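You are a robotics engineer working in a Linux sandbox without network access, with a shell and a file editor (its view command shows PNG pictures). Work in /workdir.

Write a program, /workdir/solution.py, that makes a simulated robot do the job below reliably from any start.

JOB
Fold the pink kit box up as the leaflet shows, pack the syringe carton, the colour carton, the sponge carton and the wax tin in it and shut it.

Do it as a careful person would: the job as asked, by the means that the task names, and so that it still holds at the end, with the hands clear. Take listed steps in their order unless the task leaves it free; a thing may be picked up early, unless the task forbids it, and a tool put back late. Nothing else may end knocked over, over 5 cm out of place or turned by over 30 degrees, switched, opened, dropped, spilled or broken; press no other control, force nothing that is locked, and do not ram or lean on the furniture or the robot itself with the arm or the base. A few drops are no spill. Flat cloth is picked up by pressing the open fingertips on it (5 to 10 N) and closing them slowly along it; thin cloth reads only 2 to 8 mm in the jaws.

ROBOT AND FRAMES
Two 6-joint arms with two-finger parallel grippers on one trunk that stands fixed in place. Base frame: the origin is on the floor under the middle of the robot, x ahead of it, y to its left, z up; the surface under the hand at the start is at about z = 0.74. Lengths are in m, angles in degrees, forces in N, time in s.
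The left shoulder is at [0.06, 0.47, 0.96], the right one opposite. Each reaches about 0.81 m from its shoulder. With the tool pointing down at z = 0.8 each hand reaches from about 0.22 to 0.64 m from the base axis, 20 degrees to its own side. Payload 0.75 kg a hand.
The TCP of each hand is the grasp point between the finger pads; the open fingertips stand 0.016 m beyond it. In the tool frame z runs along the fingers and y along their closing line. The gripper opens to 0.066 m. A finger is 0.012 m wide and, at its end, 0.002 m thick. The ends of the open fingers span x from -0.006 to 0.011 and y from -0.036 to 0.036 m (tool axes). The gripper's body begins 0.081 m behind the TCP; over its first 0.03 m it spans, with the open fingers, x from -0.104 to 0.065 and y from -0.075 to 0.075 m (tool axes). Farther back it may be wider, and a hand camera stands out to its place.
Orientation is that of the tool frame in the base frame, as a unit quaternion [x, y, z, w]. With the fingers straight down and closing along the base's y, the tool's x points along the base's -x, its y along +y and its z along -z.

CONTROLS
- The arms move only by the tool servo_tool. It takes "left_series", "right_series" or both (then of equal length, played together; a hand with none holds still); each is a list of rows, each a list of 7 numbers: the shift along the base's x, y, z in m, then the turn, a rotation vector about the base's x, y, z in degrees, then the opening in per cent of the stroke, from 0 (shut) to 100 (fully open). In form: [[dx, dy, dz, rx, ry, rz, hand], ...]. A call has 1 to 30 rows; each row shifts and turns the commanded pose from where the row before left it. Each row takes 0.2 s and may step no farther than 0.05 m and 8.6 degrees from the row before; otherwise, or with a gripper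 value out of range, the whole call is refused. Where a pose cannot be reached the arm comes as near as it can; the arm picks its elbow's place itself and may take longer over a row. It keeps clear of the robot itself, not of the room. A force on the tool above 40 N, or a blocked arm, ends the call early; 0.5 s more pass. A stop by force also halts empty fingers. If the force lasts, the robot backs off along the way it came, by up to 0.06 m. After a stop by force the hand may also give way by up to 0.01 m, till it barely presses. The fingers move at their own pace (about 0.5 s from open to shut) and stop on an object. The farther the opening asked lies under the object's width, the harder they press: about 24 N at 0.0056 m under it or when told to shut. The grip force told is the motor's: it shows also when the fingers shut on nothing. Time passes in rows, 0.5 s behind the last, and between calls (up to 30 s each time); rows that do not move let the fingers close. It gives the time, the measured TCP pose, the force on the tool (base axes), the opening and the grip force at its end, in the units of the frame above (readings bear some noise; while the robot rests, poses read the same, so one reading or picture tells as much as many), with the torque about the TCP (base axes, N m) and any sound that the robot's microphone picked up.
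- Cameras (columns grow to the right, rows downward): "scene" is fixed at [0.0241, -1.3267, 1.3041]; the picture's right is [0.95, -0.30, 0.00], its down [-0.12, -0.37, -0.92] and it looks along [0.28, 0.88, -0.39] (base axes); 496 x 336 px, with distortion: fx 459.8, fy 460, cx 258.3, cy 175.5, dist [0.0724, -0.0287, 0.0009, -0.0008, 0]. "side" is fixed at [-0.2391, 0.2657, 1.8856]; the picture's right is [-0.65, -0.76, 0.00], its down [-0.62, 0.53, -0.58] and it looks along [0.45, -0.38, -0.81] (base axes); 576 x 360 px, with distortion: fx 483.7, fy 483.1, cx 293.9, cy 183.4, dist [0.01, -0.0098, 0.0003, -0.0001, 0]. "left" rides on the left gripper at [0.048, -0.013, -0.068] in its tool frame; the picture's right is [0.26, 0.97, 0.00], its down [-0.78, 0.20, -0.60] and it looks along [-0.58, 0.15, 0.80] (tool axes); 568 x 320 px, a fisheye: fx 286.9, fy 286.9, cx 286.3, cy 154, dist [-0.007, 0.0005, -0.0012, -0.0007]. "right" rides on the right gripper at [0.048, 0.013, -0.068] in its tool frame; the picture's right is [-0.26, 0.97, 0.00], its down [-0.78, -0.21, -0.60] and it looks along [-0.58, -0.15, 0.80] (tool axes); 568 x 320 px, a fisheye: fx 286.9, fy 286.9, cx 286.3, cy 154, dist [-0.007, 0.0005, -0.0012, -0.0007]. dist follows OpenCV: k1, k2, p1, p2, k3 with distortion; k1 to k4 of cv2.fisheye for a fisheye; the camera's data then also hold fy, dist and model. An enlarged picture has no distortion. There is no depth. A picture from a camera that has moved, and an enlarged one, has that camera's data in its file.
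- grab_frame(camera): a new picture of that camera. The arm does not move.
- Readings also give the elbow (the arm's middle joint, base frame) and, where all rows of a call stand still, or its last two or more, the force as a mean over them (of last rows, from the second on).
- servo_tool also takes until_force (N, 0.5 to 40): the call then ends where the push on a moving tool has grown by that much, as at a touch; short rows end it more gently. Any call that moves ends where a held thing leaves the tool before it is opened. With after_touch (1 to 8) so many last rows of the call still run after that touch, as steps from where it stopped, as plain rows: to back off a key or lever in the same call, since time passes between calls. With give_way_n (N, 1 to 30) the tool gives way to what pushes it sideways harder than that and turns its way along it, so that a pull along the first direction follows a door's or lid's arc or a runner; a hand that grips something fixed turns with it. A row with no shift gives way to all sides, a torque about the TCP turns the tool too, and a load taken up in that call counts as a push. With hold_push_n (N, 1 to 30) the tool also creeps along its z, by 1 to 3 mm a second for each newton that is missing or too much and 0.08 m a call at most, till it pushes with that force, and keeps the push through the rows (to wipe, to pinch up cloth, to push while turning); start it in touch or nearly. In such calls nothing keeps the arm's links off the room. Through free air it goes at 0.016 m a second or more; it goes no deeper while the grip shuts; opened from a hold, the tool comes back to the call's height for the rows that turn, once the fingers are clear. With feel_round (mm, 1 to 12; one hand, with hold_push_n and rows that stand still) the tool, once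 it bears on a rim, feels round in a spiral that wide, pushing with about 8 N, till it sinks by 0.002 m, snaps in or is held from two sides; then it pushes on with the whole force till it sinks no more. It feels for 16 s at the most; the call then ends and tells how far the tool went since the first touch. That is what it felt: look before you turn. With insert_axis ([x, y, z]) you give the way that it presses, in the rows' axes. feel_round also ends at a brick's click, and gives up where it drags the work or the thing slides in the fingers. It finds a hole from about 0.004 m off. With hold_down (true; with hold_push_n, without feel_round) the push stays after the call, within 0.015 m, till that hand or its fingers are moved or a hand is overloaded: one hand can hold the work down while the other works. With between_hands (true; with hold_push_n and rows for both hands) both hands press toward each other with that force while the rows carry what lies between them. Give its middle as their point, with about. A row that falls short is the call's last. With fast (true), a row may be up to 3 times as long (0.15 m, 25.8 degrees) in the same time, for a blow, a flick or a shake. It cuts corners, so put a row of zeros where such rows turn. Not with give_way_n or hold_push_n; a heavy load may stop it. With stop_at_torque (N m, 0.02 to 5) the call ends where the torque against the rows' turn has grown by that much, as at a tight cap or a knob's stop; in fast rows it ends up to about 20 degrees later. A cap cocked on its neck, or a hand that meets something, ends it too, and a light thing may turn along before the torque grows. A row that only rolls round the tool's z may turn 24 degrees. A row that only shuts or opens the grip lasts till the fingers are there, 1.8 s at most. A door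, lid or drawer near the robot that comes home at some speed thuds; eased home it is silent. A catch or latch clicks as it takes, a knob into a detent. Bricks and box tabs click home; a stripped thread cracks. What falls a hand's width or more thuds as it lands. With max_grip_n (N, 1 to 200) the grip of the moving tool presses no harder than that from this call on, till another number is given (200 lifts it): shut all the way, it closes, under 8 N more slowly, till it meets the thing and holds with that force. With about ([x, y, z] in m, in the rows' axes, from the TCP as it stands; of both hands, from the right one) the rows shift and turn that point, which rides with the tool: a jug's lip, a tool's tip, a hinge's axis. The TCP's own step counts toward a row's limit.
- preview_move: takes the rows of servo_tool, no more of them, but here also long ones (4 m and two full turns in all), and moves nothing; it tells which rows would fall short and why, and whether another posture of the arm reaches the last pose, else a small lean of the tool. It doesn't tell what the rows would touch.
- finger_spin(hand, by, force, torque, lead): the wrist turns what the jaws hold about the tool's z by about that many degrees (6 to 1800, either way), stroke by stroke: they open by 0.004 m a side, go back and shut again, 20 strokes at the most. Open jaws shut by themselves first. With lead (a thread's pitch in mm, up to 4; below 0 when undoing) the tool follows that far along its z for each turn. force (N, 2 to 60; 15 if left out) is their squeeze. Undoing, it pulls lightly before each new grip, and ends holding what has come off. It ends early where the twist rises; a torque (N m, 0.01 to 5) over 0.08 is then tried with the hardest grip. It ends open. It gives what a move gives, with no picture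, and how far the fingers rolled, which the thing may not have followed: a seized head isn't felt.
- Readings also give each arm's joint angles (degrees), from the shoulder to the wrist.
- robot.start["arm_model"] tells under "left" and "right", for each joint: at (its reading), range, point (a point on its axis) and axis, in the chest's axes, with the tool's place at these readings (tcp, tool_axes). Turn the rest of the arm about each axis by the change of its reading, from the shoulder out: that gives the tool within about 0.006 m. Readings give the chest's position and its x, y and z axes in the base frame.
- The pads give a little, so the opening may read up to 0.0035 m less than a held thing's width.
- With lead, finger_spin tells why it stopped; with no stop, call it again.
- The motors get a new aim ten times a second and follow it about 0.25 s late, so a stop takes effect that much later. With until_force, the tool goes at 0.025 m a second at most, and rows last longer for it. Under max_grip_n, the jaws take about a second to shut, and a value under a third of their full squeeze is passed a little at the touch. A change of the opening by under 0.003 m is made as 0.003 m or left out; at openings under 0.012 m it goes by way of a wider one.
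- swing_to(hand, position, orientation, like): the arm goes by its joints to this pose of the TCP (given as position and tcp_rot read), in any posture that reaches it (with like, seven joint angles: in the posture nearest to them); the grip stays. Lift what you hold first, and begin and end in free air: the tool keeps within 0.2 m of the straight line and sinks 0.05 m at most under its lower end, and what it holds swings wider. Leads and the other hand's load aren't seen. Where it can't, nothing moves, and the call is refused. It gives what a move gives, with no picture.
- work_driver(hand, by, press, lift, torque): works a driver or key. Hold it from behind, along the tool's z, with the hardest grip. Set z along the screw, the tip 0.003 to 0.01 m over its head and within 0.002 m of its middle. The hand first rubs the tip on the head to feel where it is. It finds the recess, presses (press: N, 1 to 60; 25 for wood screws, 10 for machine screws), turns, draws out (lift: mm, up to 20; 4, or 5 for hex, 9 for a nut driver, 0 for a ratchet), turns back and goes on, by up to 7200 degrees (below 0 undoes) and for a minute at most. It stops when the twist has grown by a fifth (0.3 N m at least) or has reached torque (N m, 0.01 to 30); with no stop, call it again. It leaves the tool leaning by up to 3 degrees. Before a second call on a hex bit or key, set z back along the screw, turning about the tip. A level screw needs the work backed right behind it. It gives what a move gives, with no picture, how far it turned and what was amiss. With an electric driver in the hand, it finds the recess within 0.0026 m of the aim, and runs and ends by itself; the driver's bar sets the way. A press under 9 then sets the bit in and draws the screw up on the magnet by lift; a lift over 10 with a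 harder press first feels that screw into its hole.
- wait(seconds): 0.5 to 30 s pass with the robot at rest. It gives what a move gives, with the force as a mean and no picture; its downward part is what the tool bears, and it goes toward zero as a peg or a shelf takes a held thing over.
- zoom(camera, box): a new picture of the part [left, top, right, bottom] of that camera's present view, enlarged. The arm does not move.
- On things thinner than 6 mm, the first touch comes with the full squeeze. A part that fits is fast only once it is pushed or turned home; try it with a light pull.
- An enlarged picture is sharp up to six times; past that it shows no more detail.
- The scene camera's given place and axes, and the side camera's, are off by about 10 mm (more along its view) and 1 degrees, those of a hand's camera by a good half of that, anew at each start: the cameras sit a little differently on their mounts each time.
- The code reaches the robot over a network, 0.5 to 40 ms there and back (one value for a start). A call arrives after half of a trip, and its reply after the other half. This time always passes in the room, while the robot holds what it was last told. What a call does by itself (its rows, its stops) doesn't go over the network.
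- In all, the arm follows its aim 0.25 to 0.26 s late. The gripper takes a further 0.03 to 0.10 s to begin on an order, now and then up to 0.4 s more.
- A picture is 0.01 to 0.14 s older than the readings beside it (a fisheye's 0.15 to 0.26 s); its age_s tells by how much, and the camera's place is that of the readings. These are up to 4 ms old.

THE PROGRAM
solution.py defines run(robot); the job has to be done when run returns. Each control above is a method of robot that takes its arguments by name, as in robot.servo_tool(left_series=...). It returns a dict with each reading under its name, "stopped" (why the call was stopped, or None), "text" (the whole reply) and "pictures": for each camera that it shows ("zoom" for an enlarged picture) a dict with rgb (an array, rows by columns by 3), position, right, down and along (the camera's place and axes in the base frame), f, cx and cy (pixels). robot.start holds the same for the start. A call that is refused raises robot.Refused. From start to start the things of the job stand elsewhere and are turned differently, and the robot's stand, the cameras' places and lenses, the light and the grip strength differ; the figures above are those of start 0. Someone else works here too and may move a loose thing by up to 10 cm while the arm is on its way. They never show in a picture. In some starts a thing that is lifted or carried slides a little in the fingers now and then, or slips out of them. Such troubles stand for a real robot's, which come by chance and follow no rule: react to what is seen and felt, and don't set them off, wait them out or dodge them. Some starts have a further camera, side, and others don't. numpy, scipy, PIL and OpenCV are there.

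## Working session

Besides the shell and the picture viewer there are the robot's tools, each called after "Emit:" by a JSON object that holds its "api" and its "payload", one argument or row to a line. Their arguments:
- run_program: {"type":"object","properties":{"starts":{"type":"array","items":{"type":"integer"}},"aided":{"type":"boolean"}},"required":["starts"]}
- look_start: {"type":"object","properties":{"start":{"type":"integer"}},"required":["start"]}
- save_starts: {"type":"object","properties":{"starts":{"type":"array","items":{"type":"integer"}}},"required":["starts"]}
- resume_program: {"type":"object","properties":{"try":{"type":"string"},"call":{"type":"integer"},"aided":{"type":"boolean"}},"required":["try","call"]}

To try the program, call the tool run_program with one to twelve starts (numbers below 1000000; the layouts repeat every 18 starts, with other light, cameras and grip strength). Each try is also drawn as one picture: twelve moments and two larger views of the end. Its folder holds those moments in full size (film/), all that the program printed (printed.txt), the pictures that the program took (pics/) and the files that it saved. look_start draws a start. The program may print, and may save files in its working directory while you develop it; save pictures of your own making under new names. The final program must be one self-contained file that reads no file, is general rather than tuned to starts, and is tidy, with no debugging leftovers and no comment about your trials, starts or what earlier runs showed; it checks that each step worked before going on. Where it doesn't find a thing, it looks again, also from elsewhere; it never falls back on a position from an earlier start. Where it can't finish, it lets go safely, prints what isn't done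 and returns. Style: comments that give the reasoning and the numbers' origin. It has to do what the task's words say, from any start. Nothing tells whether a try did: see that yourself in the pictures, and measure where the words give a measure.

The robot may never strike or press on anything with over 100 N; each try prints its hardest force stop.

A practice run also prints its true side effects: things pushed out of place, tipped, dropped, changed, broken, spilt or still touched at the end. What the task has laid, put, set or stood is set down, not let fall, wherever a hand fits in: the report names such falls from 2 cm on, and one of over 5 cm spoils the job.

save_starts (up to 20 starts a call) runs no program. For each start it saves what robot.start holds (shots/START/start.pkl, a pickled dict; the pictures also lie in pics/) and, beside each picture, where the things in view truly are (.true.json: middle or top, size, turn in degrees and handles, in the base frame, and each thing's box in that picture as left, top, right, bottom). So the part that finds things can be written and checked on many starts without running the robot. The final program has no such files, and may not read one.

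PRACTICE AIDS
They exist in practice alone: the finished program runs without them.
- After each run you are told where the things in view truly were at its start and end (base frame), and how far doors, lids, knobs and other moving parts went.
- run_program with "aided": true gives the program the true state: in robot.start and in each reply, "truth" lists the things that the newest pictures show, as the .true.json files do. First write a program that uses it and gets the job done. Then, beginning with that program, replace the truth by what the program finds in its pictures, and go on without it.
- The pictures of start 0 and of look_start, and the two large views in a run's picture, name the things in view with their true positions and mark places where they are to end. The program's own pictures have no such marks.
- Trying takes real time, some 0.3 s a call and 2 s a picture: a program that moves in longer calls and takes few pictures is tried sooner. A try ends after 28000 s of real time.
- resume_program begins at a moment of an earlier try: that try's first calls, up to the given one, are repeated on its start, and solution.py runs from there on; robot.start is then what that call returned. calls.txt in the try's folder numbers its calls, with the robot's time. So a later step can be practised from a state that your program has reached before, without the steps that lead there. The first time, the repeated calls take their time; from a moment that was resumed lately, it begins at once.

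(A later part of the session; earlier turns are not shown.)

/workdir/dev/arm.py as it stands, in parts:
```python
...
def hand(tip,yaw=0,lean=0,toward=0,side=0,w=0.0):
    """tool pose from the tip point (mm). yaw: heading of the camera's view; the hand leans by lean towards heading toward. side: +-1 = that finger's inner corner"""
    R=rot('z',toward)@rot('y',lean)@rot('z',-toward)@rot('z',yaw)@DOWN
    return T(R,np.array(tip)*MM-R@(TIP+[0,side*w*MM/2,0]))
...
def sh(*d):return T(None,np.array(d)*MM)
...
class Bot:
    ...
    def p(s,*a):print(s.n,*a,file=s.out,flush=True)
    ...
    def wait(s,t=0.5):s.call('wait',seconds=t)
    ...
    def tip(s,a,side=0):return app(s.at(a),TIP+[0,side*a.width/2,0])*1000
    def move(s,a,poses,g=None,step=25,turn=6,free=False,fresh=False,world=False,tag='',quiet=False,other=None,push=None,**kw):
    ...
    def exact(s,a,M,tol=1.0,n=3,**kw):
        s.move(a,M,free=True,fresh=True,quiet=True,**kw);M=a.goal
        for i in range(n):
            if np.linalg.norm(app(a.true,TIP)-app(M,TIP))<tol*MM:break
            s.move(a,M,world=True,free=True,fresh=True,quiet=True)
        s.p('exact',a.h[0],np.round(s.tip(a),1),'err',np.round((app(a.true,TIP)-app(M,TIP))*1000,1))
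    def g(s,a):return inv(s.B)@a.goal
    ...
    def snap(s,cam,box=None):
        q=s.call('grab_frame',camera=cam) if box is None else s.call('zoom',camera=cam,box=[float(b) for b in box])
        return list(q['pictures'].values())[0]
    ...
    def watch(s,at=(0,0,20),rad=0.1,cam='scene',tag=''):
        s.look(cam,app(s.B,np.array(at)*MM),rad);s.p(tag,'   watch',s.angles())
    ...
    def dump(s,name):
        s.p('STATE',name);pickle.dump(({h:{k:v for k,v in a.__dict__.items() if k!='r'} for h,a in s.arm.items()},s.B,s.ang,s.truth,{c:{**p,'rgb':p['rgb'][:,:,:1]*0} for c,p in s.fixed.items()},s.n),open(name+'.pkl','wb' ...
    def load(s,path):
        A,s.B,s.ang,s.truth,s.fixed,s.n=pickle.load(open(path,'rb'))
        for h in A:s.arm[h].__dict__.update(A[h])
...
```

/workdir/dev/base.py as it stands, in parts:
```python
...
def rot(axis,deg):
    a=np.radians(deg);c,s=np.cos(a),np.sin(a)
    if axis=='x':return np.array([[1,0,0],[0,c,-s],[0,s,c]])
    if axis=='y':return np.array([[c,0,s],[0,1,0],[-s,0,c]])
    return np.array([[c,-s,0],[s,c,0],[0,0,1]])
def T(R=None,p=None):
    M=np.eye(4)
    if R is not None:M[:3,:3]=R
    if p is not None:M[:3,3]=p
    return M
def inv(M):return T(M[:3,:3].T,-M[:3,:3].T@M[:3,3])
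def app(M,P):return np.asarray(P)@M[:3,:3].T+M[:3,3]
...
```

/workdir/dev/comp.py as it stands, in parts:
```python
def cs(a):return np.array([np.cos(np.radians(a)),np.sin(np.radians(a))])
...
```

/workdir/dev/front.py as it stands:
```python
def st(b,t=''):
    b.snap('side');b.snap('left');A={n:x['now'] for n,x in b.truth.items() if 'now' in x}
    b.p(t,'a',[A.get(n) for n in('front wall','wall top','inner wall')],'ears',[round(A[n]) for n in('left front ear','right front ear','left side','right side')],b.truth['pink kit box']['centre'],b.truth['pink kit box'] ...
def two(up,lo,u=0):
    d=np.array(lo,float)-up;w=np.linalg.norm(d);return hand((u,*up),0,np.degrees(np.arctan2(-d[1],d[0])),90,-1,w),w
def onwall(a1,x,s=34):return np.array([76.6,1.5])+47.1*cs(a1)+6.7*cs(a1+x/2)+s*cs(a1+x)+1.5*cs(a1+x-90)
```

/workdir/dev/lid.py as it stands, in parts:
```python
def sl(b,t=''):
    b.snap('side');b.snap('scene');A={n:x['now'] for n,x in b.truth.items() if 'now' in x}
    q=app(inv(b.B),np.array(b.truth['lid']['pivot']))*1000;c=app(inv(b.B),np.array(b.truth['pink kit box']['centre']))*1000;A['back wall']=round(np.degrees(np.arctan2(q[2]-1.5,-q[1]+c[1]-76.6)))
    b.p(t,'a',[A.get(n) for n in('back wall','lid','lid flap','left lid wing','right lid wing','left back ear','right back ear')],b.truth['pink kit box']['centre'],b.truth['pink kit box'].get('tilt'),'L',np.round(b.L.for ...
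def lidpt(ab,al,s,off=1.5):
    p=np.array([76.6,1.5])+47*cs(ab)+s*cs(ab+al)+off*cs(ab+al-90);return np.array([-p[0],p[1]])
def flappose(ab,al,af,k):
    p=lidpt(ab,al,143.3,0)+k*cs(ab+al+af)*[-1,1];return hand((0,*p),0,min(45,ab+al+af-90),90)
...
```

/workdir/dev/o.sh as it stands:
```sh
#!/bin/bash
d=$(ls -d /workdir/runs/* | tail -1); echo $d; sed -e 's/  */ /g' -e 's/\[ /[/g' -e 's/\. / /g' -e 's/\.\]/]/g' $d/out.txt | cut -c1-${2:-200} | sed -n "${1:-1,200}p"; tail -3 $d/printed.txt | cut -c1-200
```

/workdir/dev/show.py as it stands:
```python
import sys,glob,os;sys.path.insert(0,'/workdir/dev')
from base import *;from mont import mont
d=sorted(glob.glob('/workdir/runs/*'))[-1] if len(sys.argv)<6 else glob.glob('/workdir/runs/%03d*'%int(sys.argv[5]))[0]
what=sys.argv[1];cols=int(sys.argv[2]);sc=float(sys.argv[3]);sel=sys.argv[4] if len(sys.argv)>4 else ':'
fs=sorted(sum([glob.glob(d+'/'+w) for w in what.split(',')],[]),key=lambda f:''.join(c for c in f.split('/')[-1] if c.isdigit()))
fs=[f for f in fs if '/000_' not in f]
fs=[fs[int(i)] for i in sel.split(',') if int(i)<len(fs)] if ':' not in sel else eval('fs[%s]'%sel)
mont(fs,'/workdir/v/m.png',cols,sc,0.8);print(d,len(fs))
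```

View /workdir/v/m.png

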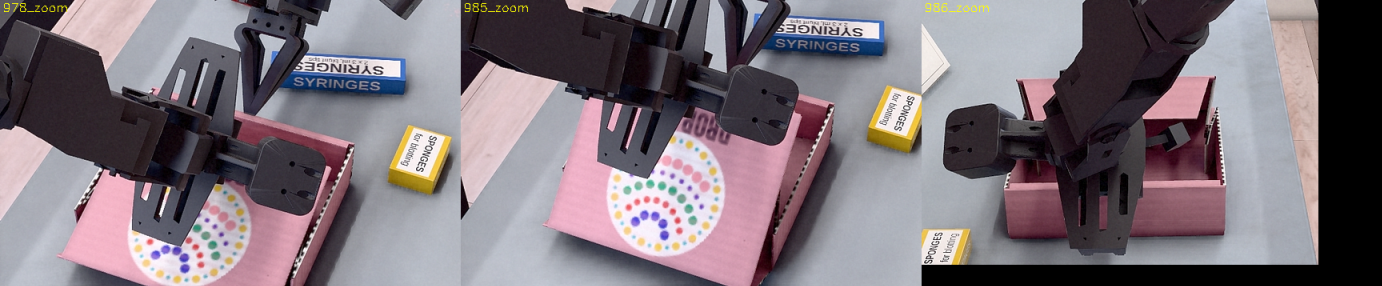

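```bash
cd /workdir/dev
cat > e37.py <<'E'
def main(b):
    b.load('/workdir/runs/048_start4/s1.pkl');R,L=b.R,b.L;L.side=0;R.side=-1
    Q=lambda v,z,l,w=66:hand((0,v,z),0,l,-90,-1,w)
    P=lambda ab,al,l,s,w=66:Q(*lidpt(ab,al,s,1.5),l,w)
    b.move(R,Q(-300,40,60),g=66,free=True,quiet=True);b.exact(R,Q(-290,7,60))
    b.move(R,[Q(-262,7,60),Q(-250,14,60),Q(-232,36,62)],step=6,tag='scoop');sl(b)
    for x in((25,12,65,102),(45,14,65,106),(65,15,65,111),(80,15,62,116),(92,16,58,120)):
        b.move(R,P(*x),step=10,tag='push');sl(b)
    b.wait(15)
    for x in((90,30,55,120,66),(89,48,50,118,30),(88,62,45,116,0)):
        b.move(R,P(*x),g=[x[-1]],step=10,tag='push');sl(b)
    b.dump('s2')
    for x in((87,70,42),(87,76,42),(87,82,42),(88,88,42),(89,92,42)):
        b.move(R,P(*x,114,0),step=4,tag='push');sl(b)
    b.watch((0,50,50),0.12,'side');b.dump('s3')
    b.move(R,sh(0,-20,70)@b.g(R),step=5,quiet=True);sl(b);b.wait(10);sl(b);b.watch((0,0,50),0.12,'side');b.watch((0,0,50),0.12)
E
./mk.sh base.py vis.py arm.py comp.py ear.py front.py lid.py e37.py
```

```text
(no output)
```

Emit:
{"api": "resume_program", "payload": {
  "try": "048_start4",
  "call": 868,
  "aided": true
}}

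```text
start 4: the program ran to its end; ended at 1298 s after 58 calls; force stops 0; side effects: kit box front is still touched; kit box roll is still touched; kit box lid is still touched; picture: runs/049_start4/film.png
truly, at the start (base frame, m): pink kit box middle [0.4, -0.085, 0.741], turned 175.0 degrees; syringe carton middle [0.437, 0.173, 0.749], turned -162.0 degrees; pink kit box inside top [0.4, -0.087, 0.743], turned 175.0 degrees; colour carton middle [0.324, 0.275, 0.749], turned -94.0 degrees; sponge carton middle [0.541, 0.097, 0.749], turned -90.0 degrees; wax tin middle [0.625, 0.196, 0.749], turned 97.0 degrees; pink kit box right side middle [0.285, -0.075, 0.741], turned to 0.0 degrees (shut 90.0, open 0.0); pink kit box right back ear middle [0.277, -0.174, 0.741], turned to 0.0 degrees (shut 90.0, open 0.0); pink kit box back wall middle [0.391, -0.185, 0.741], turned to -0.0 degrees (shut 90.0, open 0.0); pink kit box front wall middle [0.409, 0.014, 0.741], turned to -0.0 degrees (shut 90.0, open 0.0); pink kit box right front ear middle [0.295, 0.027, 0.741], turned to -0.0 degrees (shut 90.0, open 0.0); pink kit box wall top middle [0.412, 0.041, 0.741], turned to -0.0 degrees (shut 90.0, open 0.0); pink kit box left side middle [0.515, -0.096, 0.741], turned to 0.0 degrees (shut 90.0, open 0.0); pink kit box inner wall middle [0.414, 0.068, 0.741], turned to 0.0 degrees (shut 90.0, open 0.0); pink kit box right lid wing middle [0.278, -0.274, 0.741], turned to 0.0 degrees (shut 90.0, open 0.0); pink kit box lid middle [0.383, -0.28, 0.741], turned to 0.0 degrees (shut 90.0, open 0.0)
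truly, at the end (base frame, m): pink kit box middle [0.394, -0.028, 0.742], turned -180.0 degrees; syringe carton middle [0.437, 0.173, 0.749], turned -162.0 degrees; pink kit box inside top [0.394, -0.03, 0.743], turned -180.0 degrees; colour carton middle [0.324, 0.275, 0.749], turned -94.0 degrees; sponge carton middle [0.541, 0.097, 0.749], turned -90.0 degrees; wax tin middle [0.625, 0.196, 0.749], turned 97.0 degrees; pink kit box wall top middle [0.393, 0.045, 0.789], turned to 84.4 degrees (shut 90.0, open 0.0); pink kit box front wall middle [0.393, 0.049, 0.765], turned to 89.4 degrees (shut 90.0, open 0.0); pink kit box inner wall middle [0.393, 0.041, 0.766], turned to 94.7 degrees (shut 90.0, open 0.0); pink kit box lid middle [0.394, -0.05, 0.827], turned to 64.6 degrees (shut 90.0, open 0.0); pink kit box lid flap middle [0.394, 0.018, 0.848], turned to 97.2 degrees (shut 90.0, open 0.0); pink kit box right front ear middle [0.331, 0.045, 0.765], turned to 89.6 degrees (shut 90.0, open 0.0); pink kit box left lid wing middle [0.478, -0.038, 0.813], turned to 98.4 degrees (shut 90.0, open 0.0); pink kit box right lid wing middle [0.308, -0.038, 0.813], turned to 94.2 degrees (shut 90.0, open 0.0); pink kit box back wall middle [0.394, -0.108, 0.765], turned to 82.9 degrees (shut 90.0, open 0.0); pink kit box left side middle [0.485, -0.028, 0.765], turned to 89.8 degrees (shut 90.0, open 0.0)
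truly, parts that move: pink kit box right side turns from 90 (shut) to 0 (open) degrees: 0 at the start, 0 to 89 on the way, 89 at the end; pink kit box right back ear turns from 90 (shut) to 0 (open) degrees: 0 at the start, 0 to 0 on the way, 0 at the end; pink kit box back wall turns from 90 (shut) to 0 (open) degrees: -0 at the start, -0 to 90.8 on the way, 82.9 at the end; pink kit box front wall turns from 90 (shut) to 0 (open) degrees: -0 at the start, -0 to 90.5 on the way, 89.4 at the end; pink kit box right front ear turns from 90 (shut) to 0 (open) degrees: -0 at the start, -0 to 90 on the way, 89.6 at the end; pink kit box wall top turns from 90 (shut) to 0 (open) degrees: -0 at the start, -0 to 84.7 on the way, 84.4 at the end; pink kit box left side turns from 90 (shut) to 0 (open) degrees: 0 at the start, 0 to 89.8 on the way, 89.8 at the end; pink kit box inner wall turns from 90 (shut) to 0 (open) degrees: 0 at the start, 0 to 94.7 on the way, 94.7 at the end
```

```bash
cd /workdir/dev; ./o.sh 1,80 190; python3 show.py 'pics/*zoom.png' 3 0.8
```

```text
/workdir/runs/049_start4
874 exact r [-0.5 -273.9 35.4] err [-0.5 -0.4 -0.1]
875 scoop r tip [0.8 -217.2 65.7] err [0.8 -0.7 0.6] F [1 -0 -3] w 65.9 G 0.0 
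877 a [10, 5.8, 97.5, 98.4, 94.2, 95.2, 99.8] [0.392, -0.028, 0.742] 0 L [-1 1 13]
878 push r tip [1.1 -189.6 110.2] err [1.1 -2 -1.3] F [-0 -2 -3] w 65.9 G 0.4 
880 a [26, 12.8, 97.5, 98.4, 94.2, 95.2, 99.8] [0.392, -0.028, 0.744] 2 L [-3 3 14]
881 push r tip [1.9 -154.1 151.3] err [1.9 -2.3 -3.4] F [0 -1 -2] w 65.9 G 0.5 
883 a [47, 14.7, 97.5, 98.4, 94.2, 95.2, 99.8] [0.392, -0.028, 0.745] 3 L [-2 5 16]
884 push r tip [2 -106.4 179.5] err [2 -3.1 -3.5] F [1 -1 -2] w 65.9 G 0.4 
886 a [68, 14.7, 97.5, 98.4, 94.2, 95.2, 99.8] [0.392, -0.029, 0.746] 3 L [-3 4 15]
887 push r tip [1.4 -63.2 185.5] err [1.4 -2.5 -7.2] F [-1 -1 1] w 65.9 G 0.1 
889 a [82, 14.0, 97.5, 98.4, 94.2, 95.2, 99.8] [0.393, -0.029, 0.746] 3 L [-2 2 14]
890 push r tip [3.8 -24.1 182.7] err [3.8 -2.2 -8.4] F [-2 -3 1] w 65.9 G 0.1 
892 a [93, 16.0, 97.5, 98.4, 94.2, 95.2, 99.8] [0.393, -0.029, 0.745] 2 L [-1 2 13]
894 push r tip [4.8 -3.1 171.7] err [4.8 -4.1 -8.5] F [-2 -3 2] w 65.9 G 0.1 
896 a [94, 27.7, 97.5, 98.4, 94.2, 95.2, 99.8] [0.393, -0.029, 0.746] 3 L [-1 3 14]
897 push r tip [4.5 13.7 135.5] err [4.5 -3.8 -6.1] F [-1 -2 1] w 29.6 G 0.1 
899 a [94, 47.0, 97.5, 98.4, 94.2, 95.2, 99.8] [0.393, -0.029, 0.746] 3 L [-0 -0 13]
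900 push r tip [2.3 18.4 101.8] err [2.3 -3.1 -6 ] F [-1 -3 1] w 0.0 G 21.8 
902 a [93, 61.8, 97.4, 98.4, 94.2, 95.2, 99.8] [0.393, -0.029, 0.744] 2 L [-0 -0 11]
902 STATE s2
903 push r tip [2 22.4 87.8] err [2 -2.9 -6.5] F [-1 -1 2] w 0.0 G 22.6 
905 a [93, 69.6, 97.4, 98.4, 94.2, 95.2, 99.8] [0.393, -0.029, 0.744] 2 L [0 -1 10]
906 push r tip [1.6 25.4 76.1] err [1.6 -4.2 -7.1] F [-0 -2 2] w 0.0 G 22.4 
908 a [93, 76.3, 97.5, 98.4, 94.2, 95.2, 99.8] [0.393, -0.029, 0.744] 2 L [-0 -0 12]
909 push r tip [1.4 27.4 63.9] err [1.4 -5.2 -7.8] F [-2 -3 2] w 0.0 G 22.9 
911 a [92, 83.3, 97.5, 98.4, 94.2, 95.2, 99.8] [0.393, -0.029, 0.744] 2 L [-0 -0 12]
912 push r tip [1.7 30.2 52.3] err [1.7 -5.2 -5.6] F [-2 -3 5] w 0.0 G 21.8 
914 a [92, 89.5, 97.5, 98.4, 94.2, 95.2, 99.8] [0.393, -0.029, 0.743] 1 L [1 -0 11]
915 push r tip [3.1 33.2 46.7] err [3.1 -3.4 -1.3] F [-2 -6 8] w 0.0 G 22.9 
917 a [91, 91.9, 97.5, 98.4, 94.2, 95.2, 99.8] [0.394, -0.028, 0.742] 0 L [0 -1 11]
918 watch bw=90.8 fw=89.4 iw=94.7 lbe=95.2 lfe=89.6 llw=98.4 ls=89.8 l=91.9 lf=97.5 rbe=99.8 rfe=89.6 rlw=94.2 rs=89.0 wt=84.4 [0.394, -0.028, 0.742] -180.0 t0
918 STATE s3
921 a [83, 65.4, 97.2, 98.4, 94.2, 95.2, 99.8] [0.394, -0.028, 0.742] 0 L [-1 1 12]
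924 a [82, 64.6, 97.2, 98.4, 94.2, 95.2, 99.8] [0.394, -0.028, 0.742] 0 L [-0 -0 13]
925 watch bw=82.9 fw=89.4 iw=94.7 lbe=95.2 lfe=89.6 llw=98.4 ls=89.8 l=64.6 lf=97.2 rbe=99.8 rfe=89.6 rlw=94.2 rs=89.0 wt=84.4 [0.394, -0.028, 0.742] -180.0 t0
926 watch bw=82.9 fw=89.4 iw=94.7 lbe=95.2 lfe=89.6 llw=98.4 ls=89.8 l=64.6 lf=97.2 rbe=99.8 rfe=89.6 rlw=94.2 rs=89.0 wt=84.4 [0.394, -0.028, 0.742] -180.0 t0
/workdir/runs/049_start4 3
```

View /workdir/v/m.png

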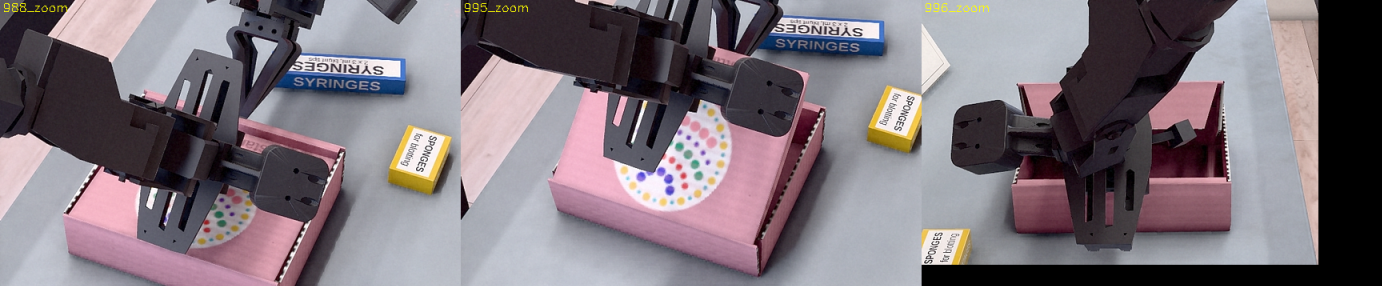

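```bash
cd /workdir/dev
cat > e38.py <<'E'
def state(b):
    b.snap('side');b.snap('scene');b.snap('left');A={n:x['now'] for n,x in b.truth.items() if 'now' in x}
    t=b.truth['pink kit box'];b.B=T(rot('z',t['yaw']-180),[*t['centre'][:2],0.74])
    q=app(inv(b.B),np.array(b.truth['lid']['pivot']))*1000
    return np.degrees(np.arctan2(q[2]-1.5,-q[1]-76.6)),A['lid'],A['lid flap']
def flappt(ab,al,af,k,off=3):return lidpt(ab,al,143.3,0)+(k*cs(ab+al+af)+off*cs(ab+al+af-90))*[-1,1]
def main(b):
    b.load('/workdir/runs/048_start4/s1.pkl');R,L=b.R,b.L;L.side=0;R.side=0
    b.move(R,flappose(3,2,97.5,70),g=36,free=True,quiet=True);b.exact(R,flappose(3,2,97.5,17),2,step=12)
    b.move(R,[b.g(R)]*7,g=0,max_grip_n=20,tag='grip')
    b.move(R,[sh(0,-4*x/60,2*x/60)@flappose(x*0.85,x*0.15,97-x*1.3,17) for x in(10,20,30,40,50,60)],step=12,tag='lift');sl(b)
    b.wait(20);b.move(R,[flappose(x*0.9,x*0.1,f,17) for x,f in((45,40),(28,60))],step=12,quiet=True)
    b.move(R,[b.g(R)]*3,g=36,max_grip_n=200,quiet=True);b.move(R,flappose(25,3,60,80),quiet=True);sl(b)
    ab,al,af=state(b);e=lidpt(ab,al,143.3);b.p(ab,al,af,e)
    b.move(R,[hand((0,-330,200),0,0),hand((0,-340,110),0,45,-90)],g=66,quiet=True);R.side=-1
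    Q=lambda v,z,l,w=66:hand((0,v,z),0,l,-90,-1,w)
    P=lambda ab,al,l,s,w=66:Q(*lidpt(ab,al,s,1.5),l,w)
    z=max(7,e[1]-28)
    b.move(R,[Q(e[0]-50,z,60),Q(e[0]+12,z,60)],step=12,tag='scoop');sl(b)
    for x in((30,12,65,102),(45,14,65,106),(65,15,65,111),(80,15,62,116),(92,16,58,120)):b.move(R,P(*x),step=10,quiet=True)
    b.wait(15);sl(b)
    for x in((90,30,55,115,66),(89,46,50,108,30),(88,58,45,100,0)):b.move(R,P(*x),g=[x[-1]],step=10,quiet=True)
    sl(b);L.k=1;G=b.g(L);b.move(L,[G,sh(0,0,2)@G,sh(0,2,5)@G],push=[0,0,0],quiet=True);b.move(L,sh(0,60,15)@G,quiet=True);sl(b)
    b.move(R,P(88,66,42,90,0),step=5,tag='push');sl(b);b.wait(20);b.dump('s1')
    ab,al,af=state(b);b.p(ab,al,af)
    H=lambda p,l=45:hand((0,*p),0,l,90)
    b.move(L,[H((140,130)),H(flappt(ab,al,af,27,20))],free=True,quiet=True);b.exact(L,H(flappt(ab,al,af,27,6)))
    b.move(L,H(flappt(ab,al+5,af+3,27)),step=3,tag='take');sl(b)
    b.move(R,[sh(0,-20,30)@b.g(R),hand((0,-130,90),-90,35,-90)],g=50,quiet=True);sl(b)
    b.move(R,hand((0,-95,32),-90,35,-90),free=True,quiet=True);b.exact(R,hand((0,-84,32),-90,35,-90));sl(b);b.dump('s2')
    for a,f,F in((al+5,80,3),(al+4,95,5),(al+3,110,6),(76,110,6),(80,108,6),(82,106,6)):
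        b.move(L,H(flappt(86,a,f,27),50),step=3,push=[0,-F,-1],tag='tuck');sl(b)
    b.watch((0,50,50),0.12,'side');b.dump('s3')
    b.move(L,[sh(0,4,0)@b.g(L),sh(0,25,5)@b.g(L)],push=[0,0,0],step=3,tag='off');sl(b);state(b)
    b.move(L,[H((100,110),30),H((52,100),25)],quiet=True)
    for z,f in((70,3),(56,5),(50,7),(47,10)):b.move(L,H((52,z),25),step=4,push=[0,0,-f],tag='press');sl(b)
    b.wait(10);b.move(L,[H((52,55),25),H((60,110),25)],step=5,push=[0,0,0],quiet=True);sl(b)
    b.move(R,sh(0,-50,60)@b.g(R),quiet=True);b.wait(30);sl(b);b.watch((0,0,50),0.12,'side');b.watch((0,0,50),0.12)
E
./mk.sh base.py vis.py arm.py comp.py ear.py front.py lid.py e38.py
```

```text
(no output)
```

Emit:
{"api": "resume_program", "payload": {
  "try": "048_start4",
  "call": 868,
  "aided": true
}}

```text
start 4: the program ran to its end; ended at 1418 s after 115 calls; force stops 0; side effects: none; picture: runs/050_start4/film.png
truly, at the start (base frame, m): pink kit box middle [0.4, -0.085, 0.741], turned 175.0 degrees; syringe carton middle [0.437, 0.173, 0.749], turned -162.0 degrees; pink kit box inside top [0.4, -0.087, 0.743], turned 175.0 degrees; colour carton middle [0.324, 0.275, 0.749], turned -94.0 degrees; sponge carton middle [0.541, 0.097, 0.749], turned -90.0 degrees; wax tin middle [0.625, 0.196, 0.749], turned 97.0 degrees; pink kit box right side middle [0.285, -0.075, 0.741], turned to 0.0 degrees (shut 90.0, open 0.0); pink kit box right back ear middle [0.277, -0.174, 0.741], turned to 0.0 degrees (shut 90.0, open 0.0); pink kit box back wall middle [0.391, -0.185, 0.741], turned to -0.0 degrees (shut 90.0, open 0.0); pink kit box front wall middle [0.409, 0.014, 0.741], turned to -0.0 degrees (shut 90.0, open 0.0); pink kit box right front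 ear middle [0.295, 0.027, 0.741], turned to -0.0 degrees (shut 90.0, open 0.0); pink kit box wall top middle [0.412, 0.041, 0.741], turned to -0.0 degrees (shut 90.0, open 0.0); pink kit box left side middle [0.515, -0.096, 0.741], turned to 0.0 degrees (shut 90.0, open 0.0); pink kit box inner wall middle [0.414, 0.068, 0.741], turned to 0.0 degrees (shut 90.0, open 0.0); pink kit box right lid wing middle [0.278, -0.274, 0.741], turned to 0.0 degrees (shut 90.0, open 0.0); pink kit box lid middle [0.383, -0.28, 0.741], turned to 0.0 degrees (shut 90.0, open 0.0)
truly, at the end (base frame, m): pink kit box middle [0.393, 0.003, 0.741], turned -178.0 degrees; syringe carton middle [0.437, 0.173, 0.749], turned -162.0 degrees; pink kit box inside top [0.393, 0.001, 0.743], turned -178.0 degrees; colour carton middle [0.324, 0.275, 0.749], turned -94.0 degrees; sponge carton middle [0.541, 0.097, 0.749], turned -90.0 degrees; wax tin middle [0.625, 0.196, 0.749], turned 97.0 degrees; pink kit box lid middle [0.398, -0.109, 0.848], turned to 39.7 degrees (shut 90.0, open 0.0); pink kit box wall top middle [0.39, 0.076, 0.789], turned to 84.5 degrees (shut 90.0, open 0.0); pink kit box inner wall middle [0.391, 0.073, 0.766], turned to 94.6 degrees (shut 90.0, open 0.0); pink kit box lid flap middle [0.397, -0.096, 0.929], turned to 61.7 degrees (shut 90.0, open 0.0); pink kit box front wall middle [0.39, 0.08, 0.765], turned to 89.4 degrees (shut 90.0, open 0.0); pink kit box left lid wing middle [0.482, -0.088, 0.852], turned to 96.4 degrees (shut 90.0, open 0.0); pink kit box right lid wing middle [0.312, -0.095, 0.852], turned to 94.3 degrees (shut 90.0, open 0.0); pink kit box back wall middle [0.397, -0.09, 0.759], turned to 47.3 degrees (shut 90.0, open 0.0); pink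 kit box right front ear middle [0.328, 0.074, 0.765], turned to 89.6 degrees (shut 90.0, open 0.0); pink kit box left back ear middle [0.462, -0.067, 0.765], turned to 91.3 degrees (shut 90.0, open 0.0)
truly, parts that move: pink kit box right side turns from 90 (shut) to 0 (open) degrees: 0 at the start, 0 to 89.7 on the way, 89.7 at the end; pink kit box right back ear turns from 90 (shut) to 0 (open) degrees: 0 at the start, 0 to 99.8 on the way, 92.2 at the end; pink kit box back wall turns from 90 (shut) to 0 (open) degrees: -0 at the start, -0 to 86.3 on the way, 47.3 at the end; pink kit box front wall turns from 90 (shut) to 0 (open) degrees: -0 at the start, -0 to 90.5 on the way, 89.4 at the end; pink kit box right front ear turns from 90 (shut) to 0 (open) degrees: -0 at the start, -0 to 90.1 on the way, 89.6 at the end; pink kit box wall top turns from 90 (shut) to 0 (open) degrees: -0 at the start, -0 to 84.7 on the way, 84.5 at the end; pink kit box left side turns from 90 (shut) to 0 (open) degrees: 0 at the start, 0 to 89 on the way, 89 at the end; pink kit box inner wall turns from 90 (shut) to 0 (open) degrees: 0 at the start, 0 to 94.6 on the way, 94.6 at the end
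```

```bash
cd /workdir/dev; ./o.sh 1,80 190 | sed -e 's/98.4, 94.2, 95.2, 99.8//'; python3 show.py 'pics/*zoom.png' 3 0.8
```

```text
/workdir/runs/050_start4
872 exact r [0.6 -262.9 33.7] err [0.6 -0.3 0.7]
873 grip r tip [1 -265.5 32.2] err [1 -2.9 -0.8] F [1 -0 0] w 1.9 G 29.8 
874 lift r tip [1.4 -186 181.5] err [1.4 -1 0.7] F [-1 -1 -1] w 2.2 G 18.5 
876 a [48, 16.2, 18.7, ] [0.393, -0.028, 0.744] 2 L [-2 3 15]
882 a [18, 3.8, 58.8, ] [0.393, -0.028, 0.742] 0 L [-0 1 12]
885 18.08582517119788 3.8 58.8 [-254.8091421 68.11510061]
887 scoop r tip [13.6 -242 75.7] err [13.6 -15.7 7 ] F [-2 -12 7] w 65.9 G 0.0 
889 a [4, 40.3, 61.3, 98.4, 94.2, 95.1, 99.8] [0.398, -0.024, 0.741] 0 L [-3 4 16]
897 a [64, 51.0, 61.6, 98.4, 94.2, 95.1, 99.8] [0.397, -0.024, 0.742] 0 L [-2 4 14]
902 a [83, 64.2, 61.3, 96.4, 94.4, 95.2, 99.8] [0.397, -0.024, 0.741] 0 L [-2 3 14]
906 a [85, 64.0, 61.3, 96.4, 94.4, 95.1, 99.8] [0.397, -0.025, 0.741] 0 L [1 -1 -2]
907 push r tip [0.5 2.2 85.2] err [0.5 0.2 -4.1] F [-1 -0 2] w 0.0 G 23.8 
909 a [86, 71.4, 61.3, 96.4, 94.4, 94.8, 99.8] [0.397, -0.025, 0.741] 0 L [1 -1 -1]
910 STATE s1
913 85.74948809779394 71.4 61.3
917 exact l [0.8 76.8 92 ] err [0.8 -0 0.1]
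918 take l tip [-1.1 76.6 76.7] err [-1.1 -0.5 1.9] F [1 -0 1] w 0.0 G 20.5 
920 a [87, 72.9, 63.9, 96.4, 94.4, 94.8, 99.8] [0.397, -0.025, 0.741] 0 L [1 0 1]
923 a [85, 73.3, 62.9, 96.4, 94.4, 92.8, 99.8] [0.397, -0.027, 0.741] 0 L [1 1 2]
933 exact r [-0.5 -84.3 30.8] err [-0.5 -0.3 -1.2]
935 a [86, 72.7, 67.9, 96.4, 94.4, 92.8, 99.8] [0.396, -0.025, 0.741] 0 L [0 0 1]
935 STATE s2
936 tuck l tip [-1.4 70.1 72.1] err [-1.4 -1.8 2.9] F [1 1 1] w 0.0 G 20.6 
938 a [86, 71.8, 82.2, 96.4, 94.3, 92.7, 99.8] [0.397, -0.025, 0.741] 0 L [1 1 1]
939 tuck l tip [-7.6 59.5 70.9] err [-7.6 -5.7 2.3] F [-1 2 0] w 0.0 G 20.8 
941 a [50, 39.7, 63.4, 96.4, 94.3, 91.3, 92.2] [0.395, 0.0, 0.742] 0 L [-2 2 0]
942 tuck l tip [-8.2 50.4 72.4] err [-8.2 -7.5 3 ] F [-2 3 0] w 0.0 G 21.0 
944 a [50, 39.7, 63.4, 96.4, 94.3, 91.3, 92.2] [0.395, 0.0, 0.742] 0 L [-2 3 0]
945 tuck l tip [-8.3 50.6 68.8] err [-8.3 -7.9 3.2] F [-1 1 1] w 0.0 G 20.9 
947 a [51, 39.7, 63.4, 96.4, 94.3, 91.3, 92.2] [0.395, 0.0, 0.742] 0 L [-1 1 1]
948 tuck l tip [-7.8 52.5 60.2] err [-7.8 -7.8 4.3] F [0 -1 0] w 0.0 G 20.9 
950 a [51, 39.7, 63.4, 96.4, 94.3, 91.3, 92.2] [0.395, 0.0, 0.742] 0 L [0 -0 0]
951 tuck l tip [-8.2 53.2 55.3] err [-8.2 -8.2 4.2] F [-0 -1 1] w 0.0 G 20.8 
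953 a [51, 39.7, 63.4, 96.4, 94.3, 91.3, 92.2] [0.395, 0.0, 0.742] 0 L [-0 -1 1]
954 watch bw=50.4 fw=89.4 iw=94.6 lbe=91.3 lfe=89.6 llw=96.4 ls=89.0 l=39.7 lf=63.4 rbe=92.2 rfe=89.6 rlw=94.3 rs=89.7 wt=84.5 [0.395, 0.0, 0.742] -178.0 t0
954 STATE s3
955 off l tip [0.8 86.6 60.1] err [0.8 0.2 4 ] F [1 -1 -2] w 0.0 G 21.3 
957 a [50, 39.7, 63.4, 96.4, 94.3, 91.3, 92.2] [0.395, 0.001, 0.742] 0 L [1 -1 -2]
962 press l tip [-5.2 53.1 65.5] err [-5.2 1.1 -4.5] F [0 1 -0] w 0.0 G 20.2 
964 a [51, 39.7, 63.4, 96.4, 94.3, 91.3, 92.2] [0.394, 0.001, 0.741] 0 L [0 1 -0]
965 press l tip [-8.1 55 48.3] err [-8.1 3 -7.7] F [-0 0 0] w 0.0 G 20.4 
967 a [51, 39.7, 63.4, 96.4, 94.3, 91.3, 92.2] [0.394, 0.001, 0.741] 0 L [-0 0 0]
968 press l tip [-8.4 57.7 39.3] err [-8.4 5.7 -10.7] F [-0 -1 1] w 0.0 G 21.0 
970 a [51, 39.7, 63.4, 96.4, 94.3, 91.3, 92.2] [0.394, 0.001, 0.741] 0 L [0 -1 1]
971 press l tip [-8.9 58.3 36.6] err [-8.9 6.3 -10.4] F [1 -1 6] w 0.0 G 21.7 
973 a [51, 39.7, 63.4, 96.4, 94.3, 91.3, 92.2] [0.394, 0.001, 0.741] 0 L [1 -1 6]
977 a [49, 39.7, 63.4, 96.4, 94.3, 91.3, 92.2] [0.393, 0.003, 0.741] 0 L [0 -1 -1]
981 a [48, 39.7, 61.7, 96.4, 94.3, 91.3, 92.2] [0.393, 0.003, 0.741] 0 L [1 -0 -0]
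982 watch bw=47.3 fw=89.4 iw=94.6 lbe=91.3 lfe=89.6 llw=96.4 ls=89.0 l=39.7 lf=61.7 rbe=92.2 rfe=89.6 rlw=94.3 rs=89.7 wt=84.5 [0.393, 0.003, 0.741] -178.0 t0
983 watch bw=47.3 fw=89.4 iw=94.6 lbe=91.3 lfe=89.6 llw=96.4 ls=89.0 l=39.7 lf=61.7 rbe=92.2 rfe=89.6 rlw=94.3 rs=89.7 wt=84.5 [0.393, 0.003, 0.741] -178.0 t0
/workdir/runs/050_start4 3
```

View /workdir/v/m.png

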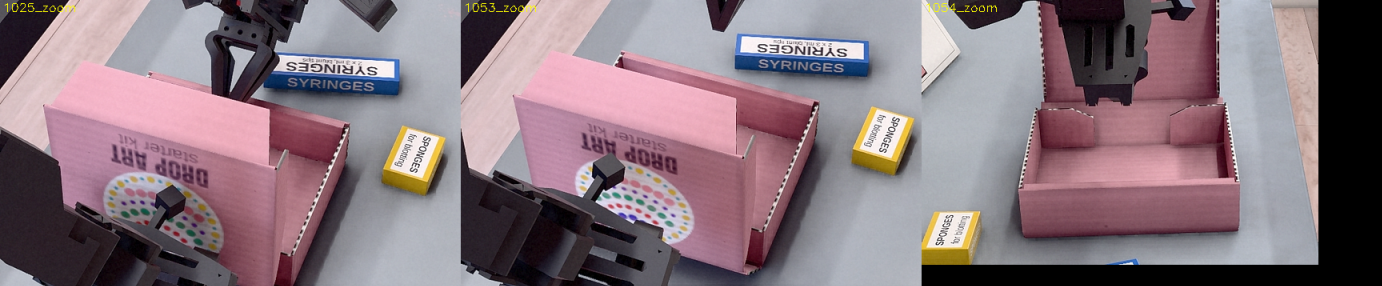

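```bash
cd /workdir/dev
sed -n '1,6p' e38.py >> lid.py
cat > e39.py <<'E'
def main(b):
    b.load('/workdir/runs/050_start4/s1.pkl');R,L=b.R,b.L;L.side=0;R.side=0
    ab,al,af=state(b)
    P=lambda t,s:hand((0,*lidpt(87,t-87,s,3)),0,42,-90)
    b.move(R,[P(156,80),P(157,68)],step=4,tag='slide');ab,al,af=state(b);b.p(ab,al,af)
    H=lambda p,l=50:hand((0,*p),0,l,90)
    b.move(L,[H((140,130)),H(flappt(ab,al,af,24,20))],free=True,quiet=True);b.exact(L,H(flappt(ab,al,af,24,4)))
    t0=ab+al
    for dt,f,F in((1,75,1),(2,90,2),(3,102,3),(6,104,3),(9,104,3),(12,102,3)):
        p=flappt(ab,al+dt,f,24,2.5);p[1]=max(p[1],57)
        b.move(L,H(p),step=3,push=[0,-F,0],tag='tuck',other=(R,P(157+dt*1.2,68),0));sl(b)
    b.watch((0,50,50),0.12,'side');b.dump('s3')
    b.move(L,[sh(0,4,0)@b.g(L),sh(0,25,5)@b.g(L)],push=[0,0,0],step=3,tag='off');sl(b);state(b)
    b.move(L,[H((100,110),35),H((52,100),35)],free=True,quiet=True)
    for z,f in((60,3),(53,5),(50,7)):b.move(L,H((52,z),35),step=4,push=[0,0,-f],tag='press');sl(b)
    b.move(R,sh(0,-50,60)@b.g(R),quiet=True)
    b.wait(30);b.move(L,[H((52,55),35),H((60,110),35)],step=5,push=[0,0,0],quiet=True);sl(b)
    b.wait(30);sl(b);b.watch((0,0,50),0.12,'side');b.watch((0,0,50),0.12)
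E
./mk.sh base.py vis.py arm.py comp.py ear.py front.py lid.py e39.py
```

```text
(no output)
```

Emit:
{"api": "resume_program", "payload": {
  "try": "050_start4",
  "call": 910,
  "aided": true
}}

```text
start 4: the program ran to its end; ended at 1427 s after 59 calls; force stops 0; side effects: kit box flap is still touched; picture: runs/051_start4/film.png
truly, at the start (base frame, m): pink kit box middle [0.4, -0.085, 0.741], turned 175.0 degrees; syringe carton middle [0.437, 0.173, 0.749], turned -162.0 degrees; pink kit box inside top [0.4, -0.087, 0.743], turned 175.0 degrees; colour carton middle [0.324, 0.275, 0.749], turned -94.0 degrees; sponge carton middle [0.541, 0.097, 0.749], turned -90.0 degrees; wax tin middle [0.625, 0.196, 0.749], turned 97.0 degrees; pink kit box right side middle [0.285, -0.075, 0.741], turned to 0.0 degrees (shut 90.0, open 0.0); pink kit box right back ear middle [0.277, -0.174, 0.741], turned to 0.0 degrees (shut 90.0, open 0.0); pink kit box back wall middle [0.391, -0.185, 0.741], turned to -0.0 degrees (shut 90.0, open 0.0); pink kit box front wall middle [0.409, 0.014, 0.741], turned to -0.0 degrees (shut 90.0, open 0.0); pink kit box right front ear middle [0.295, 0.027, 0.741], turned to -0.0 degrees (shut 90.0, open 0.0); pink kit box wall top middle [0.412, 0.041, 0.741], turned to -0.0 degrees (shut 90.0, open 0.0); pink kit box left side middle [0.515, -0.096, 0.741], turned to 0.0 degrees (shut 90.0, open 0.0); pink kit box inner wall middle [0.414, 0.068, 0.741], turned to 0.0 degrees (shut 90.0, open 0.0); pink kit box right lid wing middle [0.278, -0.274, 0.741], turned to 0.0 degrees (shut 90.0, open 0.0); pink kit box lid middle [0.383, -0.28, 0.741], turned to 0.0 degrees (shut 90.0, open 0.0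)
truly, at the end (base frame, m): pink kit box middle [0.403, -0.013, 0.741], turned -178.0 degrees; syringe carton middle [0.437, 0.173, 0.749], turned -162.0 degrees; colour carton middle [0.324, 0.275, 0.749], turned -94.0 degrees; sponge carton middle [0.541, 0.097, 0.749], turned -90.0 degrees; wax tin middle [0.625, 0.196, 0.749], turned 97.0 degrees; pink kit box lid flap middle [0.401, 0.05, 0.861], turned to 16.3 degrees (shut 90.0, open 0.0); pink kit box wall top middle [0.401, 0.061, 0.789], turned to 84.5 degrees (shut 90.0, open 0.0); pink kit box lid middle [0.403, -0.032, 0.823], turned to 67.6 degrees (shut 90.0, open 0.0); pink kit box inner wall middle [0.401, 0.057, 0.766], turned to 94.6 degrees (shut 90.0, open 0.0); pink kit box back wall middle [0.405, -0.092, 0.765], turned to 83.7 degrees (shut 90.0, open 0.0); pink kit box front wall middle [0.401, 0.064, 0.765], turned to 89.4 degrees (shut 90.0, open 0.0); pink kit box left lid wing middle [0.488, -0.018, 0.808], turned to 96.4 degrees (shut 90.0, open 0.0); pink kit box left back ear middle [0.47, -0.084, 0.765], turned to 89.9 degrees (shut 90.0, open 0.0); pink kit box right back ear middle [0.34, -0.087, 0.765], turned to 90.9 degrees (shut 90.0, open 0.0); pink kit box right lid wing middle [0.317, -0.023, 0.808], turned to 94.2 degrees (shut 90.0, open 0.0); pink kit box left side middle [0.495, -0.01, 0.765], turned to 89.0 degrees (shut 90.0, open 0.0)
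truly, parts that move: pink kit box right side turns from 90 (shut) to 0 (open) degrees: 0 at the start, 0 to 89.7 on the way, 89.7 at the end; pink kit box right back ear turns from 90 (shut) to 0 (open) degrees: 0 at the start, 0 to 99.8 on the way, 90.9 at the end; pink kit box back wall turns from 90 (shut) to 0 (open) degrees: -0 at the start, -0 to 90.7 on the way, 83.7 at the end; pink kit box front wall turns from 90 (shut) to 0 (open) degrees: -0 at the start, -0 to 90.6 on the way, 89.4 at the end; pink kit box right front ear turns from 90 (shut) to 0 (open) degrees: -0 at the start, -0 to 90.1 on the way, 89.6 at the end; pink kit box wall top turns from 90 (shut) to 0 (open) degrees: -0 at the start, -0 to 84.7 on the way, 84.5 at the end; pink kit box left side turns from 90 (shut) to 0 (open) degrees: 0 at the start, 0 to 89 on the way, 89 at the end; pink kit box inner wall turns from 90 (shut) to 0 (open) degrees: 0 at the start, 0 to 94.6 on the way, 94.6 at the end
```

```bash
cd /workdir/dev; ./o.sh 1,80 150 | sed -E 's/(a \[[^,]*,[^,]*,[^,]*),[^]]*\]/\1]/'; python3 show.py 'pics/*zoom.png' 3 0.8
```

```text
/workdir/runs/051_start4
914 slide r tip [1.7 -15.2 76.7] err [1.7 2.4 -1 ] F [2 2 -0] w 0.0 G 23.4 
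917 85.79225625423095 73.4 61.3
923 exact l [0.3 74.2 86.9] err [0.3 -0.5 0.1]
924 tuck l tip [1.9 70.3 80 ] err [1.9 -0.3 1.3] F [-1 2 2] w 0.0 G 20.9 
924 tuck r tip [0.1 -16.1 74 ] err [0.1 0.9 -2.5] F [-2 -1 2] w 0.0 G 23.3 
926 a [85, 75.0, 62.9] [0.399, -0.026, 0.741] 0 L [-2 2 2]
927 tuck l tip [1.6 66.1 73.2] err [1.6 0.4 0.5] F [-1 3 1] w 0.0 G 20.9 
927 tuck r tip [0.6 -16.5 71.6] err [0.6 -0.1 -3.6] F [-2 -2 2] w 0.0 G 23.2 
929 a [86, 77.1, 72.1] [0.399, -0.028, 0.741] 0 L [-1 3 1]
930 tuck l tip [3.3 62.3 69.8] err [3.3 1 1.2] F [-1 6 3] w 0.0 G 20.6 
930 tuck r tip [1.3 -16.1 69.7] err [1.3 -0.2 -4.2] F [-2 -4 3] w 0.0 G 23.7 
932 a [86, 78.5, 82.4] [0.4, -0.028, 0.741] 0 L [-1 6 3]
933 tuck l tip [6.5 64.3 64 ] err [6.5 3 3 ] F [-1 9 3] w 0.0 G 20.5 
933 tuck r tip [1.5 -15.6 69.6] err [1.5 -1.1 -0.2] F [-7 -9 9] w 0.0 G 23.5 
935 a [86, 77.5, 85.0] [0.4, -0.028, 0.741] 0 L [-1 9 3]
936 tuck l tip [9 67.3 57.7] err [9 5.5 0.7] F [-1 9 4] w 0.0 G 20.6 
936 tuck r tip [1.6 -12.2 70.1] err [1.6 1 4.4] F [-5 -7 12] w 0.0 G 23.6 
938 a [91, 73.3, 90.0] [0.4, -0.029, 0.741] 0 L [-1 9 4]
939 tuck l tip [9.4 67.6 57.6] err [9.4 4.8 0.6] F [1 5 1] w 0.0 G 20.5 
939 tuck r tip [3.5 -10.8 70.1] err [3.5 1.5 8.5] F [-8 -10 17] w 0.0 G 22.7 
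941 a [91, 73.1, 91.1] [0.402, -0.028, 0.741] 0 L [1 5 1]
942 watch bw=90.7 fw=90.5 iw=94.6 lbe=92.9 lfe=90.0 llw=96.4 ls=89.0 l=73.1 lf=91.1 rbe=99.8 rfe=89.6 rlw=94.3 rs=89.6 wt=84.5 [0.402, -0.028, 0.741] 
942 STATE s3
943 off l tip [1.7 87.2 63.5] err [1.7 -0.6 1.5] F [1 -2 -1] w 0.0 G 20.8 
945 a [92, 73.2, 89.2] [0.403, -0.027, 0.741] 0 L [1 -2 -1]
951 press l tip [-4 54.3 56.6] err [-4 2.3 -3.4] F [-2 0 3] w 0.0 G 20.4 
953 a [91, 85.6, 37.4] [0.402, -0.028, 0.741] 0 L [-2 0 3]
954 press l tip [-3.3 53.1 52.4] err [-3.3 1.1 -0.6] F [-1 -0 6] w 0.0 G 20.8 
956 a [89, 89.0, 12.4] [0.403, -0.029, 0.741] 0 L [-1 -0 6]
957 press l tip [-3.2 52.5 51.2] err [-3.2 0.5 1.2] F [-0 1 11] w 0.0 G 21.0 
959 a [89, 89.9, 5.9] [0.403, -0.029, 0.741] 0 L [-0 1 11]
964 a [85, 69.7, 15.5] [0.403, -0.013, 0.741] 0 L [1 0 -1]
967 a [85, 67.6, 16.3] [0.403, -0.013, 0.741] 0 L [1 0 -1]
968 watch bw=83.7 fw=89.4 iw=94.6 lbe=89.9 lfe=89.6 llw=96.4 ls=89.0 l=67.6 lf=16.3 rbe=90.9 rfe=89.6 rlw=94.2 rs=89.7 wt=84.5 [0.403, -0.013, 0.741] 
969 watch bw=83.7 fw=89.4 iw=94.6 lbe=89.9 lfe=89.6 llw=96.4 ls=89.0 l=67.6 lf=16.3 rbe=90.9 rfe=89.6 rlw=94.2 rs=89.7 wt=84.5 [0.403, -0.013, 0.741] 
/workdir/runs/051_start4 3
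```

View /workdir/v/m.png

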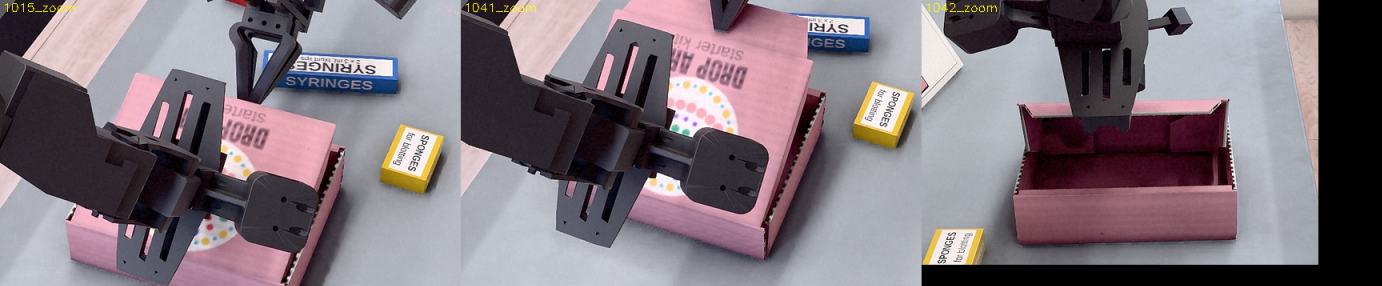

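```bash
cd /workdir/dev; python3 - <<'E'
s=open('e39.py').read()
a=s.index("    t0=ab+al");c=s.index("    b.watch((0,50,50)")
s=s[:a]+'''    def servo(p,l=50,n=3):
        for i in range(n):
            b.move(L,H(p,l),step=3,push=[0,-F[0],0],quiet=True);b.wait();e=b.tip(L)[1]-p[0]
            if e<1.5:break
            F[0]=min(14,F[0]+e*1.0)
        b.p('tip',np.round(b.tip(L),1),F,np.round(L.force));sl(b)
    F=[1]
    for f in(85,112):servo(flappt(ab,al,f,24,2.5))
    t0=ab+al
    for t in(162,167,171):
        p=flappt(87,t-87,270-t,22,2.5);p[1]=max(p[1],56);p[0]=min(p[0],60)
        b.move(L,H(p),step=3,push=[0,-F[0],0],quiet=True,other=(R,P(153+(t-t0)*1.2,68),0));servo(p)
'''+s[c:]
s=s.replace("[P(156,80),P(157,68)]","[P(154,80),P(153,68)]")
open('e39.py','w').write(s)
E
./mk.sh base.py vis.py arm.py comp.py ear.py front.py lid.py e39.py
```

```text
(no output)
```

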